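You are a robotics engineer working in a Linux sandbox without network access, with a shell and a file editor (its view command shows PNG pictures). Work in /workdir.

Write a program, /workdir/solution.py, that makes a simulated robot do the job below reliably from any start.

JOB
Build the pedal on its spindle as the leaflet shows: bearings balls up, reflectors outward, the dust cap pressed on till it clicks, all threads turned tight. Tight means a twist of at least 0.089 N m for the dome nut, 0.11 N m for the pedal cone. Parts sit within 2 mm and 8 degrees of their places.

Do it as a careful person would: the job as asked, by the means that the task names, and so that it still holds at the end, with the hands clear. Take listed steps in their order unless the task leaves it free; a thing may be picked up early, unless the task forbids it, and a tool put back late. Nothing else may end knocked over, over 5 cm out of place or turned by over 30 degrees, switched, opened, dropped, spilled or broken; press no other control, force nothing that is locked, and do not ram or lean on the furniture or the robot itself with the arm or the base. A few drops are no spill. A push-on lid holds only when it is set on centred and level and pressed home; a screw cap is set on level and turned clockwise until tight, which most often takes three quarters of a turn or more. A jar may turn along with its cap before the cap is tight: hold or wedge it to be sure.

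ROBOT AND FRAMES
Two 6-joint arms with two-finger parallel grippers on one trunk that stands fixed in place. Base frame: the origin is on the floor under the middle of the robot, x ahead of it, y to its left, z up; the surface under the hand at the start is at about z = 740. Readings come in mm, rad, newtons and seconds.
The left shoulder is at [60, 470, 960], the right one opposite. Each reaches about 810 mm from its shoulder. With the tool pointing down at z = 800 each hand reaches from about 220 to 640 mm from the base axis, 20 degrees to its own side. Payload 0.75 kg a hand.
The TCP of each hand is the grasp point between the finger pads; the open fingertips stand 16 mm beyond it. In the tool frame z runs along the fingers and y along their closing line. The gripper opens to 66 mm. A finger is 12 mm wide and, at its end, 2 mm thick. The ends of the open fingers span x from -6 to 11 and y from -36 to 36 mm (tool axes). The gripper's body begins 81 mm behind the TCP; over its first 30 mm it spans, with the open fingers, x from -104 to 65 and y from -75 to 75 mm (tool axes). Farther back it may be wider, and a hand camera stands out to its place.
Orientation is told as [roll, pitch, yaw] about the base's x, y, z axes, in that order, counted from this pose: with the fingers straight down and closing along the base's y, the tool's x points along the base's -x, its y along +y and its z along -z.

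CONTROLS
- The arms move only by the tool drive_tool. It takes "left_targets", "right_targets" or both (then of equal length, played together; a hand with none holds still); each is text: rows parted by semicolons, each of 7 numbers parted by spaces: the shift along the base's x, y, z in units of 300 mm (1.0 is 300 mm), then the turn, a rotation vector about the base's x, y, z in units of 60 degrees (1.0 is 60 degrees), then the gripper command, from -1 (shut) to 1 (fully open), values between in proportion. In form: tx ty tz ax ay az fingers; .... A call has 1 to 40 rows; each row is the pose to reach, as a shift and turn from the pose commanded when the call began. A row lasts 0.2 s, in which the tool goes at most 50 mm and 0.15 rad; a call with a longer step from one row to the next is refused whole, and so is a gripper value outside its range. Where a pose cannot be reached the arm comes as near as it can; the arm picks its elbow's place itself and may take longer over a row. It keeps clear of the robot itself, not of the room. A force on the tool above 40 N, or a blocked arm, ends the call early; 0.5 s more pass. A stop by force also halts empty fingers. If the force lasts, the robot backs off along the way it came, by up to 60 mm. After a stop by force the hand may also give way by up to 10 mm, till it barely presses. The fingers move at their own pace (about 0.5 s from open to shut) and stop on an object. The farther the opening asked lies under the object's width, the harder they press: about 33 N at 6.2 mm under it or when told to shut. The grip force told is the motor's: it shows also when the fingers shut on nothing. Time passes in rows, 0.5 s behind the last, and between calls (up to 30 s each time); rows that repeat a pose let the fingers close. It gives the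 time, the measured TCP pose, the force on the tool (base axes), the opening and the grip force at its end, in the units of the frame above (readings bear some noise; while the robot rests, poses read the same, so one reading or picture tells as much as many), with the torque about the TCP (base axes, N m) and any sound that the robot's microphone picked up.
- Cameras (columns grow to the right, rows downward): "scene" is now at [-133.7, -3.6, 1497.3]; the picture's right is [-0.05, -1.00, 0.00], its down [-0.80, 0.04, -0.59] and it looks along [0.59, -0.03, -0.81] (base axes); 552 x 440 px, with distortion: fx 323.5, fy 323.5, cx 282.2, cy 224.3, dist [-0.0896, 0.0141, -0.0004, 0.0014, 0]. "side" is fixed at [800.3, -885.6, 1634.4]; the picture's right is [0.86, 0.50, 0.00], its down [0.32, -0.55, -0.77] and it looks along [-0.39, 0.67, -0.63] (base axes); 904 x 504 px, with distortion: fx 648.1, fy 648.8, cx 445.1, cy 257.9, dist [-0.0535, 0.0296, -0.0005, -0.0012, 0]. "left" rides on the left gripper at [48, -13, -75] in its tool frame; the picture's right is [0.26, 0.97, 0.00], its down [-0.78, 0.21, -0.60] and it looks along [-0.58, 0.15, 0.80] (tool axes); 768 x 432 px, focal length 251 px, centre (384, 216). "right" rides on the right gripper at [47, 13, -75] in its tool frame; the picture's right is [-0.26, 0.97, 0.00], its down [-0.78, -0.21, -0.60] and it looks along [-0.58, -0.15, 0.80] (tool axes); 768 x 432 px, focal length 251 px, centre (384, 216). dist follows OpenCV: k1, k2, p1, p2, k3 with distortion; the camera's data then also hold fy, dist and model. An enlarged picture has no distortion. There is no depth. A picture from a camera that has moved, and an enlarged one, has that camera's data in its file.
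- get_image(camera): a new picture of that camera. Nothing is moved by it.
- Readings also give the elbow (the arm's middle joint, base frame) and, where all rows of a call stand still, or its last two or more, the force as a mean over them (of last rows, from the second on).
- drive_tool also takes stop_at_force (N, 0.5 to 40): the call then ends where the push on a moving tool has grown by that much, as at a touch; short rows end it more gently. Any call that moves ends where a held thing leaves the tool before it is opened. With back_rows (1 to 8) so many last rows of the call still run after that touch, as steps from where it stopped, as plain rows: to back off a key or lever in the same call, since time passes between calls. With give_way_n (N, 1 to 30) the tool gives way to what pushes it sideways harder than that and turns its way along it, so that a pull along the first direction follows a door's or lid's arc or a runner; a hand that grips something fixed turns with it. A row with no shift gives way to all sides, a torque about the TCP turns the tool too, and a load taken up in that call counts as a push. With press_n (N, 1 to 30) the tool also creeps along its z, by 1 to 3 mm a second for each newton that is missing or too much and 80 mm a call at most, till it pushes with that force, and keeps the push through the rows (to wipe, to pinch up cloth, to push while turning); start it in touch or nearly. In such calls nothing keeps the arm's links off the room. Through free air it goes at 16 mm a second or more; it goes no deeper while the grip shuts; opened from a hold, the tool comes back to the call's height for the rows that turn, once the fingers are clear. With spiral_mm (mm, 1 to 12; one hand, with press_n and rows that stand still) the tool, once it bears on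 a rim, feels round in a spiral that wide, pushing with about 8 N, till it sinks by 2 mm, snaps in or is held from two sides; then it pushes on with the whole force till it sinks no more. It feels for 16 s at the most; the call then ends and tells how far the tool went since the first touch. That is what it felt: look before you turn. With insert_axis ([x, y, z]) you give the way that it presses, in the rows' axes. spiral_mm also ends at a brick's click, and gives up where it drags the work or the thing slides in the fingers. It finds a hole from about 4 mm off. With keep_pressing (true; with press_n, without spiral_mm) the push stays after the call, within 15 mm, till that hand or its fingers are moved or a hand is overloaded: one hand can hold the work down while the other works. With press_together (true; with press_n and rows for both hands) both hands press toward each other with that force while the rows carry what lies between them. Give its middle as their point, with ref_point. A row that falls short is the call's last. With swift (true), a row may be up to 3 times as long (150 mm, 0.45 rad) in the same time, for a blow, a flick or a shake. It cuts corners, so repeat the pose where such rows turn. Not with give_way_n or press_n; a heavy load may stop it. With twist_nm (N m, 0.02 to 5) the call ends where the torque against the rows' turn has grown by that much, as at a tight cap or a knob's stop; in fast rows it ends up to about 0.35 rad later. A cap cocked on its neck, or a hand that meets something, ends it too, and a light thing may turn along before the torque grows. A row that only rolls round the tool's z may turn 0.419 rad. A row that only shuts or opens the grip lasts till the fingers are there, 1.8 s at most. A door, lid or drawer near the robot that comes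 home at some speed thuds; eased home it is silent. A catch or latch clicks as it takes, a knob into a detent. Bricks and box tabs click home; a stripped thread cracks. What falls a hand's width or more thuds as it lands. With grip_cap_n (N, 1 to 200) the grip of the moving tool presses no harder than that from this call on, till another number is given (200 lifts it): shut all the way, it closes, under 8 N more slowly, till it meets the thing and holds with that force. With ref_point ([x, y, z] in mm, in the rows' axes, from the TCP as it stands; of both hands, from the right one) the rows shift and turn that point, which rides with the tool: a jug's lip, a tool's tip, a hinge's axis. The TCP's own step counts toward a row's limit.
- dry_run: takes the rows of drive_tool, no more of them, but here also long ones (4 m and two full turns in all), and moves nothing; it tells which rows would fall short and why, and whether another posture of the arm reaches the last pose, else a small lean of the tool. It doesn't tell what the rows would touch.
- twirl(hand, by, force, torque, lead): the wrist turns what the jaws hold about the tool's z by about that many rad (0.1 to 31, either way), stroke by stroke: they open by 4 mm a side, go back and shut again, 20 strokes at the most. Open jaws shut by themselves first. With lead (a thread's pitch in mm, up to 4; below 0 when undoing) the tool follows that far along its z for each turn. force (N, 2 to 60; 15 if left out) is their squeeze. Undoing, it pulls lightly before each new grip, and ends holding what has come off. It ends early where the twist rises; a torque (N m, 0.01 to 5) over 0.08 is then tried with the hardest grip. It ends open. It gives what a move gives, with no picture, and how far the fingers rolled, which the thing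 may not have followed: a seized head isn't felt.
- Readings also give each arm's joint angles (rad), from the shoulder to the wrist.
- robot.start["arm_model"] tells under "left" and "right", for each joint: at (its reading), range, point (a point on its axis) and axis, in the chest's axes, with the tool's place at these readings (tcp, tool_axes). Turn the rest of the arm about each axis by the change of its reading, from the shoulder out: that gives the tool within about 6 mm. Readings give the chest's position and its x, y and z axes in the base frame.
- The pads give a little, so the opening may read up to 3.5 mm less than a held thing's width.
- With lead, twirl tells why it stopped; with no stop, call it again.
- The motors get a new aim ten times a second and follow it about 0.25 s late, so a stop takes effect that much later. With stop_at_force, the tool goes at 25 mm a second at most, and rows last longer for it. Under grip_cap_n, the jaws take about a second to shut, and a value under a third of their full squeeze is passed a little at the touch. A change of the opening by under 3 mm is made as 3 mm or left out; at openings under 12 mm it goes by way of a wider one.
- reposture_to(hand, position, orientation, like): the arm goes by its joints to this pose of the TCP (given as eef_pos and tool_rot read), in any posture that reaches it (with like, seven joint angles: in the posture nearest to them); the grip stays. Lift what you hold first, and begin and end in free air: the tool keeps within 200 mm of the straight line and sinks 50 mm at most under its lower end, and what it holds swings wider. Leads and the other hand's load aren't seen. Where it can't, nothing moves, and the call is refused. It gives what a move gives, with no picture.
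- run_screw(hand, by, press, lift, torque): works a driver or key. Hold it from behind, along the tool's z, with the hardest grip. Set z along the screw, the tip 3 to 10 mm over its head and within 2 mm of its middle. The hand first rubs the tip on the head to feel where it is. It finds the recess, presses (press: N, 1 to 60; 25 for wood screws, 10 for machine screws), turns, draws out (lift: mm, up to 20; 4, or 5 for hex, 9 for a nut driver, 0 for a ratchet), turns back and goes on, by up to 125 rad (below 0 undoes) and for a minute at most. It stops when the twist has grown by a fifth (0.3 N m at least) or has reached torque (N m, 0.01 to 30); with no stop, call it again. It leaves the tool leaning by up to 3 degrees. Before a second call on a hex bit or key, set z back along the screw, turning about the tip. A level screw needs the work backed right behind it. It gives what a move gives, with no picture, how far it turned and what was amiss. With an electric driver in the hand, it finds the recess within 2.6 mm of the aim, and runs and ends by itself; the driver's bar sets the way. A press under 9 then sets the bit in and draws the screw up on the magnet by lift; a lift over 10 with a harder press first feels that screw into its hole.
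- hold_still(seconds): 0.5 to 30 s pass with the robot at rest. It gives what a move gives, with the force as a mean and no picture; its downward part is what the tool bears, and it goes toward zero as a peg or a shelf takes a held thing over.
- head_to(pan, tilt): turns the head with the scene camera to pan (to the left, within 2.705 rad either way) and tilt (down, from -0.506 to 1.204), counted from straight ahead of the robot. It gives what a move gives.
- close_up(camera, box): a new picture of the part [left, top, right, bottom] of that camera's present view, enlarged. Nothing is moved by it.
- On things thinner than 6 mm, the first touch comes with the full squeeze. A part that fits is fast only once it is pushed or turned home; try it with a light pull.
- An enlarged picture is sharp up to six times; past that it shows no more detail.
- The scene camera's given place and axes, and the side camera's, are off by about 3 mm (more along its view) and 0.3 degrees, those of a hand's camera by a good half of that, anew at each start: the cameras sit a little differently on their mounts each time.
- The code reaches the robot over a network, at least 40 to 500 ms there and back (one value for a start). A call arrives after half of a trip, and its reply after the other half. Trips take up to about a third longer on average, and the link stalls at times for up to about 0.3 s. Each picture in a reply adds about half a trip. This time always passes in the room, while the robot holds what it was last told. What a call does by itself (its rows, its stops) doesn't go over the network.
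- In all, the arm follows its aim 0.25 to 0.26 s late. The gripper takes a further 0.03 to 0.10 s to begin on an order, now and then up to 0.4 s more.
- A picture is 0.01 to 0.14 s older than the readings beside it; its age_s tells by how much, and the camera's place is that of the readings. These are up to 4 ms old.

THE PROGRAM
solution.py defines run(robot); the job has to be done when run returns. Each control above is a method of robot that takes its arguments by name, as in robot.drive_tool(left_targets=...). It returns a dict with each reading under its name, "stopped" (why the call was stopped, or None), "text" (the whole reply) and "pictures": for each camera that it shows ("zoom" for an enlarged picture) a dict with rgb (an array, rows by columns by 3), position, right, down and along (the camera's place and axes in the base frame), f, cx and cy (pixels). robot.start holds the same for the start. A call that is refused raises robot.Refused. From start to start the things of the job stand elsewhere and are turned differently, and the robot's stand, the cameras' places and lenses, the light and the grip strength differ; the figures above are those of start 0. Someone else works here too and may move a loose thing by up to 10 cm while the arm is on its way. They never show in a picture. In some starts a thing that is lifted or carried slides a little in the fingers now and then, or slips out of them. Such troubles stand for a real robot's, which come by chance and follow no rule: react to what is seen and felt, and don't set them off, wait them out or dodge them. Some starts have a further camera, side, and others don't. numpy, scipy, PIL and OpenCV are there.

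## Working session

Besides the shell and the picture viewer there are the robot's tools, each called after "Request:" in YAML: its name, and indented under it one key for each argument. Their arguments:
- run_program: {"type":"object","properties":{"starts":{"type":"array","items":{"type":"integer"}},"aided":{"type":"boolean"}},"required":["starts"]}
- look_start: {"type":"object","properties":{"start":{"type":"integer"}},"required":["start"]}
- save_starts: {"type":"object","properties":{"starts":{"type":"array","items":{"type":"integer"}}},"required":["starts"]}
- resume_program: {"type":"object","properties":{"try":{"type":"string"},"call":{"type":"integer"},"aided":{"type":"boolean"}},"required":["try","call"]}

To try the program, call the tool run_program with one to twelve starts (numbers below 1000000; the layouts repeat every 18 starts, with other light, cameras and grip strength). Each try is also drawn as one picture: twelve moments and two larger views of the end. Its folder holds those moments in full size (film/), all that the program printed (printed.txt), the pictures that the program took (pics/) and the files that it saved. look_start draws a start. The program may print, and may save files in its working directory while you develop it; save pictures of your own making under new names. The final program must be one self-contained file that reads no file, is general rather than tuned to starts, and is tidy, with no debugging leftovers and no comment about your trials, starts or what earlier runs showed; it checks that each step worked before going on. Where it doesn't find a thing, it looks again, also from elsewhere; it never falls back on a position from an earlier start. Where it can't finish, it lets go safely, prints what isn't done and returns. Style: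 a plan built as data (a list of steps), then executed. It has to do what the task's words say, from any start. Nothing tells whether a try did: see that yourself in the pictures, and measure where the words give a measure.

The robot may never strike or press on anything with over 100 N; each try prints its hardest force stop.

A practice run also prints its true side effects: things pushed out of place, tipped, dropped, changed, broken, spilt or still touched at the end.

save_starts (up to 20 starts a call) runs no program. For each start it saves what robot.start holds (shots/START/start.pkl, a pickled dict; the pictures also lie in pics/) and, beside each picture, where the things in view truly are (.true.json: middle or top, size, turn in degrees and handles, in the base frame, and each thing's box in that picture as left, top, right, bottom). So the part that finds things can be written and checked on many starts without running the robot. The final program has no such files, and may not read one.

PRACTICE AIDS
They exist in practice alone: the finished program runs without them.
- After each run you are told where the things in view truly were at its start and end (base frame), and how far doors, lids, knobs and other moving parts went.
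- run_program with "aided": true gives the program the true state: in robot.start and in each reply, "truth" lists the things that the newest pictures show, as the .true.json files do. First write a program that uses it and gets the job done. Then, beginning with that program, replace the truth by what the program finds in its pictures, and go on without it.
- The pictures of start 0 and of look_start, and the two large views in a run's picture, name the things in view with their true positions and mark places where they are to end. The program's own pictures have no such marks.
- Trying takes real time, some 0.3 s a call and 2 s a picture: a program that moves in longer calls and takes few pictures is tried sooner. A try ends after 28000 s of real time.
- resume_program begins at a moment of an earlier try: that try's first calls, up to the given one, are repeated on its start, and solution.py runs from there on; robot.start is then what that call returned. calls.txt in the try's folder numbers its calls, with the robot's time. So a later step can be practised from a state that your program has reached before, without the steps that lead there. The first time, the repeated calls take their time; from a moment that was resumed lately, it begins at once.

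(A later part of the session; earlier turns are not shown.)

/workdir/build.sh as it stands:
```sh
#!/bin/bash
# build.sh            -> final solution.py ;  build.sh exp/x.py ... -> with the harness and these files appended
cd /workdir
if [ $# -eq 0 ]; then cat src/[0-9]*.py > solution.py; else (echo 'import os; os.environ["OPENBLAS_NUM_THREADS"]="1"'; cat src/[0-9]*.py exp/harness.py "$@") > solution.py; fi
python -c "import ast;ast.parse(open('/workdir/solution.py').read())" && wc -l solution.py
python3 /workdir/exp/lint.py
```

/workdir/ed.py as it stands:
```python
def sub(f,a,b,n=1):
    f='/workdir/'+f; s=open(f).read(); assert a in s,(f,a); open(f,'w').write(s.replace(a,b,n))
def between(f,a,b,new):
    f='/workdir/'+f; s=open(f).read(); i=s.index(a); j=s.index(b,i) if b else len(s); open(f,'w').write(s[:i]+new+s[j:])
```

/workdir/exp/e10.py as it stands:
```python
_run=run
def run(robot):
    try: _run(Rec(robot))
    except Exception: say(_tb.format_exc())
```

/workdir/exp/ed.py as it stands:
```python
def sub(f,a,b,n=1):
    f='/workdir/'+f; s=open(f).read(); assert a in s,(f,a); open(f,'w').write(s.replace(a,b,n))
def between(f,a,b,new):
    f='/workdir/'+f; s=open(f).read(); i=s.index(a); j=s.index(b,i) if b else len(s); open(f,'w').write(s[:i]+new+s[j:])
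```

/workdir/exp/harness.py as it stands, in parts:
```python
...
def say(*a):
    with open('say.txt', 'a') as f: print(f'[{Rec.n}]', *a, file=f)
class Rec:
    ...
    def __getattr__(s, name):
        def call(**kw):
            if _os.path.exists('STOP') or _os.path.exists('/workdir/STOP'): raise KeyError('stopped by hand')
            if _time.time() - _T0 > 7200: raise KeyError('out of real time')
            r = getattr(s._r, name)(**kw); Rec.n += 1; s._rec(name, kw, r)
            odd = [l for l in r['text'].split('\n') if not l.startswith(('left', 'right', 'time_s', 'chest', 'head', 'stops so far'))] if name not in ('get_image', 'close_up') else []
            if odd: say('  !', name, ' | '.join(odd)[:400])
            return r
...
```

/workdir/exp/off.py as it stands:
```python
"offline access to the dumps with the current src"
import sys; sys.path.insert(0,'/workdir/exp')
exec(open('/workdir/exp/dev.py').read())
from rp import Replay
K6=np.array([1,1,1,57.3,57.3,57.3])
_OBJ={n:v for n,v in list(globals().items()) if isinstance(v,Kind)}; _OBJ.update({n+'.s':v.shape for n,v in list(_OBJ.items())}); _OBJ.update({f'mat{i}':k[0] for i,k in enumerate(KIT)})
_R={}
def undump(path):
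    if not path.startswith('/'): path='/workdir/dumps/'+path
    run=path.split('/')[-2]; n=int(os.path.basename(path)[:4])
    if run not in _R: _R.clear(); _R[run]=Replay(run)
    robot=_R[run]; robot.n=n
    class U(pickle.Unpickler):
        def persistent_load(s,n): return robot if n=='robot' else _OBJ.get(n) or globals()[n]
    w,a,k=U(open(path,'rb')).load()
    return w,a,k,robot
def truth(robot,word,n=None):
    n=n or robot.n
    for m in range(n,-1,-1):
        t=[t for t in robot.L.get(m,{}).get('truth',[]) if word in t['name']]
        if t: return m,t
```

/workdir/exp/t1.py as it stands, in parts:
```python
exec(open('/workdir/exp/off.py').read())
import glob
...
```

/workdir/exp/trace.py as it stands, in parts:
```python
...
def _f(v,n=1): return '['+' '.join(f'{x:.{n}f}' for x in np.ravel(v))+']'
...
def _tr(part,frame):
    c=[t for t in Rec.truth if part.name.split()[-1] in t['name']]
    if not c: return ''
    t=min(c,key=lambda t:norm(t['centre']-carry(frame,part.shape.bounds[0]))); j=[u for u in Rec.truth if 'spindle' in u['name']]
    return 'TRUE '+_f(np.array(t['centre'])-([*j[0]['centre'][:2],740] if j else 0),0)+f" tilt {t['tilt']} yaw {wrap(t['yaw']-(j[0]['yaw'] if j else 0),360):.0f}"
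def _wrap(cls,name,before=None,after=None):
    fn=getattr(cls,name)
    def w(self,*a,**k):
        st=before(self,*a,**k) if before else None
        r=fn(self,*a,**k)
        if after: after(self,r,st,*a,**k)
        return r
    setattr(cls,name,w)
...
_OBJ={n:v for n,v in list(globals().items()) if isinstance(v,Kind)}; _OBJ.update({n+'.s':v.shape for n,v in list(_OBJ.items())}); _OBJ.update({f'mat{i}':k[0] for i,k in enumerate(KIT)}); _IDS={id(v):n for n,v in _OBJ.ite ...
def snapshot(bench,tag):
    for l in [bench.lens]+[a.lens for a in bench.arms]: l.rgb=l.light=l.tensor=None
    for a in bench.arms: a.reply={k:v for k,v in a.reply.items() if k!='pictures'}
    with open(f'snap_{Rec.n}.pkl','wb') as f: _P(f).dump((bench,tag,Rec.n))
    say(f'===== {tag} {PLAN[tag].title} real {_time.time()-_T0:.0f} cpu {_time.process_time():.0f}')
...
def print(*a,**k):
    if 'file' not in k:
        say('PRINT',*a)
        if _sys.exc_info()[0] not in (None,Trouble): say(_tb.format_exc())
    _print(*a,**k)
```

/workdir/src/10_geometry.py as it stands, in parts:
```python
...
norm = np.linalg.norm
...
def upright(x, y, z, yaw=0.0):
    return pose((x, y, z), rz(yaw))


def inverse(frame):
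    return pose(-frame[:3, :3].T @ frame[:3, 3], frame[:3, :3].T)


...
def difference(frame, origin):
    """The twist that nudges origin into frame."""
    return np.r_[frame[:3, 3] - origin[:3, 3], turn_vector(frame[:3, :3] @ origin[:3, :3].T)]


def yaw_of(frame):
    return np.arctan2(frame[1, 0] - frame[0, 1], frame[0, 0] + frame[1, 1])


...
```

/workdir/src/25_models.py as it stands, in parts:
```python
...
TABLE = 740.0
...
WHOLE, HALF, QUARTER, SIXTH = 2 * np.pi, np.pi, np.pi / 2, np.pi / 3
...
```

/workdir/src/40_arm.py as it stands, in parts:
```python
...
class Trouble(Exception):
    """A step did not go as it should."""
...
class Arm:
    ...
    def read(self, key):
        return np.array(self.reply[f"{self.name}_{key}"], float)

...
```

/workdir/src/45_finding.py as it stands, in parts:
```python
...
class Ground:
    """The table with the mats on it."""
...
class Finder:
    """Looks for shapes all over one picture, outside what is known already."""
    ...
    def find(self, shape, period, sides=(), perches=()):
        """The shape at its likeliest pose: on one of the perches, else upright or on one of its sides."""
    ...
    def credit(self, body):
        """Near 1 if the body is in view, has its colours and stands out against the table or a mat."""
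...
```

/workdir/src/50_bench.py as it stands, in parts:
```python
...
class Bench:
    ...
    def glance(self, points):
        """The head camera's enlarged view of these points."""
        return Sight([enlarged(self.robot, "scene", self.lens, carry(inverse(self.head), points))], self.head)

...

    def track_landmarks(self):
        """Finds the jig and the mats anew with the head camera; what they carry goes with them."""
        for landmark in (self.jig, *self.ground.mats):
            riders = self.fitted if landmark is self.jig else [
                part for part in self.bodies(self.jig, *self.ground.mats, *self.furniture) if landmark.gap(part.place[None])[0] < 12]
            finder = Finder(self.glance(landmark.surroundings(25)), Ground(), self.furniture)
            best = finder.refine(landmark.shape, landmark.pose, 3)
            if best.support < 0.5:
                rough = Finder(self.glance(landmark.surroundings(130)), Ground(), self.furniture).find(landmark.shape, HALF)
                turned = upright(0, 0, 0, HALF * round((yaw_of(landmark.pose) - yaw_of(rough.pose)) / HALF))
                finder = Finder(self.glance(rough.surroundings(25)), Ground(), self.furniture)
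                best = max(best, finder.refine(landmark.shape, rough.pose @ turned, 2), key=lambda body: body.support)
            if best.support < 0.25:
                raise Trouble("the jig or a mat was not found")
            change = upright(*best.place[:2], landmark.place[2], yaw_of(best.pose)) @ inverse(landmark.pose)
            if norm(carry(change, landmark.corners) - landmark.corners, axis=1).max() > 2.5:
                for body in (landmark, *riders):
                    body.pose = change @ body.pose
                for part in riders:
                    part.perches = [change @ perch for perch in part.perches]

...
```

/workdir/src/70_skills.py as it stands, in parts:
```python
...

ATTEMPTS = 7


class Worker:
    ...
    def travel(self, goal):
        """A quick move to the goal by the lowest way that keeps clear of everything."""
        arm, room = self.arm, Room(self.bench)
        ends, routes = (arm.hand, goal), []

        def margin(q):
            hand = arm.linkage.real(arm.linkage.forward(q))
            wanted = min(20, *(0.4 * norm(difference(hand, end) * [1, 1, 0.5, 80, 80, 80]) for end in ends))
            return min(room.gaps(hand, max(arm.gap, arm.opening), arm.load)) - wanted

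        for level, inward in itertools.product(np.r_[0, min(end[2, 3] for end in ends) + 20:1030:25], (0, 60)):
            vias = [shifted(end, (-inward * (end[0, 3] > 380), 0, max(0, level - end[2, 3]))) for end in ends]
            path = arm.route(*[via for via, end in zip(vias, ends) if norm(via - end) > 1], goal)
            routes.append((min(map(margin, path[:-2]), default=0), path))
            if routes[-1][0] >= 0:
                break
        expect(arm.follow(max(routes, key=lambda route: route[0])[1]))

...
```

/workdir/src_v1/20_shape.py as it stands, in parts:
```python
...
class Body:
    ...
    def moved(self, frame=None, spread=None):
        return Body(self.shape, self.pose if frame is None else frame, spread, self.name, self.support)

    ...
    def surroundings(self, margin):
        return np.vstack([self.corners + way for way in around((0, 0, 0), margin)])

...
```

```bash
cd /workdir && python - <<'E'
from ed import *
sub('src/70_skills.py','''        for level, inward in itertools.product(np.r_[0, min(end[2, 3] for end in ends) + 20:1030:25], (0, 60)):
''','''        lowest = CRUISE if norm((goal - arm.hand)[:2, 3]) > 100 else min(end[2, 3] for end in ends)
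        for level, inward in itertools.product(np.r_[lowest, lowest + 20:1030:25], (0, 60)):
''',1)
sub('src/70_skills.py','''ATTEMPTS = 7
''','''ATTEMPTS = 7
CRUISE = TABLE + 170      # at this height the fingers pass over all the parts and the spindle
''',1)
between('src/50_bench.py','''            finder = Finder(self.glance(landmark.surroundings(25)), Ground(), self.furniture)
            best = finder.refine(landmark.shape, landmark.pose, 3)
''','''            if best.support < 0.25:
                raise Trouble("the jig or a mat was not found")''','''            best = self.landmark_at(landmark.pose, landmark, riders)
            if best.support < 0.5:
                rough = Finder(self.glance(landmark.surroundings(130)), Ground(), self.furniture).find(landmark.shape, HALF)
                turned = upright(0, 0, 0, HALF * round((yaw_of(landmark.pose) - yaw_of(rough.pose)) / HALF))
                best = max(best, self.landmark_at(rough.pose @ turned, landmark, riders), key=lambda body: body.support)
''')
sub('src/50_bench.py','''    def track_landmarks(self):''','''    def landmark_at(self, frame, landmark, riders):
        """The landmark as the head camera finds it near this pose, partly hidden by what it carries."""
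        screens = self.furniture + [part.moved(frame @ inverse(landmark.pose) @ part.pose) for part in riders]
        return Finder(self.glance(landmark.moved(frame).surroundings(25)), Ground(), screens).refine(landmark.shape, frame, 3)

    def track_landmarks(self):''',1)
E
sed -n 78,112p src/50_bench.py; cat exp/rp.py; cd exp; cat > t3.py <<'E'
exec(open('/workdir/exp/off.py').read())
import glob
_r=Finder.refine
def refine(s,*a,**k):
    b=_r(s,*a,**k); print(f'{b.support:.2f}({s.credit(b):.2f})',end=' '); return b
Finder.refine=refine
for run in ('1','5','7','11','13','3','4'):
    for f in sorted(glob.glob(f'/workdir/dumps/039_start{run}/*_track_landmarks.pkl')):
        if int(os.path.basename(f)[:4])<100 and run!='13': continue
        b,a,k,robot=undump(f); print(f[-40:-20],len(b.fitted),end=' '); p=b.jig.pose
        try: b.track_landmarks()
        except Exception as e: print('EXC',repr(e)[:60],end='')
        print((difference(b.jig.pose,p)*K6).round())
E
python t3.py
```

```text
    def seek(self, part, sight):
        """Looks for a part with the head camera: in this picture, else all over the table. Tells whether it is found."""
        areas = sorted(itertools.product((310, 560), (-400, -135, 135, 400), (TABLE,)), key=lambda middle: norm(middle - part.place))
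        best = None
        for sight in itertools.chain([sight], (self.glance(middle + box(330, 350, 40)) for middle in areas)):
            body = self.match(part, sight)
            if 0.25 < body.support < 0.55:
                body = self.match(part, self.glance(body.surroundings(20)))
            best = body if best is None or body.support > best.support else best
            if best.support > FOUND:
                break
        if best.support > 0.33:
            part.adopt(best)
        part.found = best.support > 0.33
        return part.found

    def landmark_at(self, frame, landmark, riders):
        """The landmark as the head camera finds it near this pose, partly hidden by what it carries."""
        screens = self.furniture + [part.moved(frame @ inverse(landmark.pose) @ part.pose) for part in riders]
        return Finder(self.glance(landmark.moved(frame).surroundings(25)), Ground(), screens).refine(landmark.shape, frame, 3)

    def track_landmarks(self):
        """Finds the jig and the mats anew with the head camera; what they carry goes with them."""
        for landmark in (self.jig, *self.ground.mats):
            riders = self.fitted if landmark is self.jig else [
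                part for part in self.bodies(self.jig, *self.ground.mats, *self.furniture) if landmark.gap(part.place[None])[0] < 12]
            best = self.landmark_at(landmark.pose, landmark, riders)
            if best.support < 0.5:
                rough = Finder(self.glance(landmark.surroundings(130)), Ground(), self.furniture).find(landmark.shape, HALF)
                turned = upright(0, 0, 0, HALF * round((yaw_of(landmark.pose) - yaw_of(rough.pose)) / HALF))
                best = max(best, self.landmark_at(rough.pose @ turned, landmark, riders), key=lambda body: body.support)
            if best.support < 0.25:
                raise Trouble("the jig or a mat was not found")
            change = upright(*best.place[:2], landmark.place[2], yaw_of(best.pose)) @ inverse(landmark.pose)
            if norm(carry(change, landmark.corners) - landmark.corners, axis=1).max() > 2.5:
"robot that replays a logged run"
import sys,os,glob,pickle,cv2
sys.path.insert(0,'/workdir/exp')
from ld import load
class Replay:
    class Refused(Exception): pass
    def __init__(s,run): s.run=run; s.L={e['n']:e for e in load(run)}; s.n=min(s.L); s.index(); s.start=s.reply(s.n)
    def index(s):
        s.files={}; F=sorted(glob.glob(f'/workdir/runs/{s.run}/pics/*.png'),key=lambda f:int(os.path.basename(f).split('_')[0]))
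        for c in('zoom','left','right','scene','side'): s.files.update(zip([(n,c) for n,e in s.L.items() if c in e['pics']],[f for f in F if f.endswith(c+'.png')]))
    def reply(s,n):
        e=dict(s.L[n]); e['pictures']={}
        for c,p in e.pop('pics').items():
            f=s.files.get((n,c),'')
            e['pictures'][c]={**{k:v for k,v in p.items() if k!='png'},'rgb':cv2.imread(f)[...,::-1].copy() if os.path.exists(f) else cv2.imdecode(p['png'],1)}
        return e
    def __getattr__(s,name):
        if name.startswith('__'): raise AttributeError(name)
        def call(**kw):
            s.n+=1
            if s.L[s.n]['call']!=name: raise KeyError(f'diverged at {s.n}: {name} for {s.L[s.n]["call"]}')
            return s.reply(s.n)
        return call
umps/039_start1/0677 7 0.49(0.57) 0.18(0.66) 0.25(0.60) 0.20(0.74) 0.18(0.72) 0.18(0.70) 0.14(0.58) 0.14(0.60) 0.15(0.62) 0.13(0.54) 0.48(0.57) 0.60(0.70) 0.65(0.78) [0. 0. 0. 0. 0. 0.]
umps/039_start1/0689 7 0.48(0.57) 0.19(0.65) 0.25(0.59) 0.20(0.72) 0.19(0.71) 0.13(0.64) 0.15(0.59) 0.14(0.60) 0.15(0.63) 0.16(0.64) 0.48(0.57) 0.60(0.70) 0.65(0.78) [0. 0. 0. 0. 0. 0.]
umps/039_start5/1598 14 0.44(0.57) 0.19(0.69) 0.15(0.72) 0.17(0.69) 0.17(0.66) 0.20(0.66) 0.18(0.61) 0.16(0.61) 0.17(0.68) 0.14(0.65) 0.15(0.43) 0.60(0.70) 0.60(0.72) [-2.  0.  0.  0.  0. -1.]
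umps/039_start7/0549 6 0.47(0.56) 0.30(0.66) 0.16(0.57) 0.25(0.73) 0.21(0.70) 0.17(0.57) 0.17(0.67) 0.18(0.60) 0.16(0.51) 0.13(0.52) 0.47(0.56) 0.66(0.81) 0.55(0.68) [-1. -1.  0.  0.  0.  1.]
umps/039_start7/0561 6 0.49(0.57) 0.32(0.65) 0.16(0.52) 0.18(0.68) 0.20(0.69) 0.15(0.54) 0.26(0.74) 0.23(0.70) 0.17(0.54) 0.12(0.50) 0.47(0.56) 0.69(0.84) 0.55(0.68) [0. 0. 0. 0. 0. 0.]
umps/039_start7/0642 7 0.49(0.57) 0.30(0.64) 0.16(0.53) 0.18(0.67) 0.25(0.72) 0.18(0.59) 0.20(0.67) 0.15(0.60) 0.15(0.54) 0.14(0.52) 0.47(0.56) 0.65(0.79) 0.56(0.68) [0. 0. 0. 0. 0. 0.]
umps/039_start7/0654 7 0.49(0.57) 0.30(0.63) 0.17(0.55) 0.18(0.68) 0.24(0.71) 0.16(0.64) 0.22(0.69) 0.20(0.62) 0.15(0.54) 0.12(0.48) 0.47(0.56) 0.65(0.79) 0.56(0.68) [0. 0. 0. 0. 0. 0.]
mps/039_start11/0505 7 0.62(0.76) 0.55(0.68) 0.17(0.19) 0.44(0.71) 0.44(0.71) 0.44(0.71) 0.25(0.58) 0.25(0.67) 0.44(0.71) 0.21(0.64) 0.44(0.71) 0.23(0.66) 0.00(0.03) EXC Trouble('the jig or a mat was not found')[0. 0. 0. 0. 0. 0.]
mps/039_start11/0517 7 0.62(0.76) 0.55(0.68) 0.17(0.19) 0.44(0.71) 0.44(0.71) 0.44(0.71) 0.25(0.58) 0.25(0.67) 0.44(0.71) 0.20(0.64) 0.44(0.71) 0.23(0.66) 0.00(0.03) EXC Trouble('the jig or a mat was not found')[0. 0. 0. 0. 0. 0.]
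mps/039_start13/0033 0 0.17(0.59) 0.46(0.67) 0.46(0.68) 0.22(0.65) 0.46(0.68) 0.46(0.67) 0.46(0.68) 0.21(0.68) 0.46(0.67) 0.46(0.67) 0.64(0.79) 0.58(0.72) 0.57(0.74) [28. -0.  0.  0.  0. -0.]
mps/039_start13/0053 0 0.11(0.53) 0.46(0.69) 0.47(0.69) 0.22(0.71) 0.46(0.69) 0.46(0.69) 0.46(0.69) 0.39(0.71) 0.46(0.69) 0.46(0.69) 0.64(0.78) 0.58(0.72) 0.57(0.74) [30. -1.  0.  0.  0.  0.]
mps/039_start13/0074 0 0.66(0.78) 0.59(0.71) 0.57(0.74) [ 7.  6.  0.  0.  0. -0.]
mps/039_start13/0123 0 0.63(0.78) 0.56(0.69) 0.57(0.74) [0. 0. 0. 0. 0. 0.]
mps/039_start13/0136 0 0.63(0.78) 0.57(0.69) 0.57(0.74) [0. 0. 0. 0. 0. 0.]
mps/039_start13/0261 0 0.63(0.78) 0.57(0.69) 0.57(0.74) [0. 0. 0. 0. 0. 0.]
mps/039_start13/0381 0 0.63(0.78) 0.57(0.69) 0.57(0.74) [0. 0. 0. 0. 0. 0.]
mps/039_start13/0501 0 0.63(0.78) 0.58(0.69) 0.57(0.74) [0. 0. 0. 0. 0. 0.]
mps/039_start13/0621 0 0.63(0.78) 0.57(0.69) 0.57(0.74) [0. 0. 0. 0. 0. 0.]
umps/039_start3/0293 2 0.72(0.84) 0.58(0.72) 0.59(0.71) [0. 0. 0. 0. 0. 0.]
umps/039_start3/0894 7 0.67(0.80) 0.52(0.67) 0.09(0.13) 0.45(0.71) 0.44(0.71) 0.45(0.71) 0.44(0.71) 0.23(0.67) 0.26(0.56) 0.23(0.60) 0.45(0.71) 0.45(0.71) 0.00(0.03) EXC Trouble('the jig or a mat was not found')[0. 0. 0. 0. 0. 0.]
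umps/039_start3/0972 7 0.69(0.81) 0.52(0.67) 0.09(0.13) 0.44(0.71) 0.44(0.71) 0.44(0.71) 0.44(0.71) 0.44(0.71) 0.18(0.52) 0.26(0.56) 0.23(0.64) 0.23(0.60) 0.00(0.03) EXC Trouble('the jig or a mat was not found')[0. 0. 0. 0. 0. 0.]
umps/039_start3/0984 7 0.68(0.80) 0.52(0.66) 0.09(0.13) 0.44(0.71) 0.44(0.71) 0.44(0.71) 0.44(0.71) 0.23(0.67) 0.26(0.56) 0.23(0.60) 0.44(0.71) 0.45(0.71) 0.00(0.03) EXC Trouble('the jig or a mat was not found')[0. 0. 0. 0. 0. 0.]
umps/039_start4/0613 6 0.50(0.61) 0.60(0.74) 0.00(0.03) 0.44(0.71) 0.26(0.59) 0.44(0.71) 0.44(0.71) 0.44(0.71) 0.19(0.60) 0.44(0.71) 0.22(0.66) 0.11(0.70) 0.00(0.03) EXC Trouble('the jig or a mat was not found')[0. 0. 0. 0. 0. 0.]
umps/039_start4/0625 6 0.50(0.61) 0.60(0.74) 0.00(0.03) 0.44(0.71) 0.26(0.59) 0.44(0.71) 0.44(0.71) 0.44(0.71) 0.18(0.60) 0.44(0.71) 0.22(0.66) 0.11(0.69) 0.00(0.03) EXC Trouble('the jig or a mat was not found')[0. 0. 0. 0. 0. 0.]
```

```bash
cd /workdir && python - <<'E'
from ed import *
sub('exp/harness.py',"if _time.time() - _T0 > 7200: raise KeyError('out of real time')","if _time.time() - _T0 > 10000 or Rec.n - Rec.since > 750: raise KeyError('out of real time')",1)
sub('exp/harness.py',"    n = 0\n","    n = since = 0\n",1)
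sub('exp/trace.py',"def snapshot(bench,tag):\n","def snapshot(bench,tag):\n    Rec.since=Rec.n\n",1)
open('exp/trace.py','a').write('''_wrap(Screwer,'turn_home',None,lambda w,r,st:say('  NOTE turn_home',r,f'turns {w.turns:.2f}',_tr(w.part,w.part.pose)))
_wrap(Screwer,'stroke',None,lambda w,r,st:say('  stroke',bool(r),f'turns {w.turns:.2f}',_f(w.offset),_tr(w.part,w.part.pose)))
_wrap(Screwer,'tighten',None,lambda w,r,st:say('  NOTE tighten',r,f'{w.arm.twist:.2f}',_tr(w.part,w.part.pose)))
''')
E
rm -f STOP; df -h /workdir | tail -1; du -sh runs dumps; ./build.sh exp/trace.py exp/e10.py
```

```text
/dev/vda        252G  6.4G   75G   8% /
4.2G	runs
590M	dumps
2569 solution.py
```

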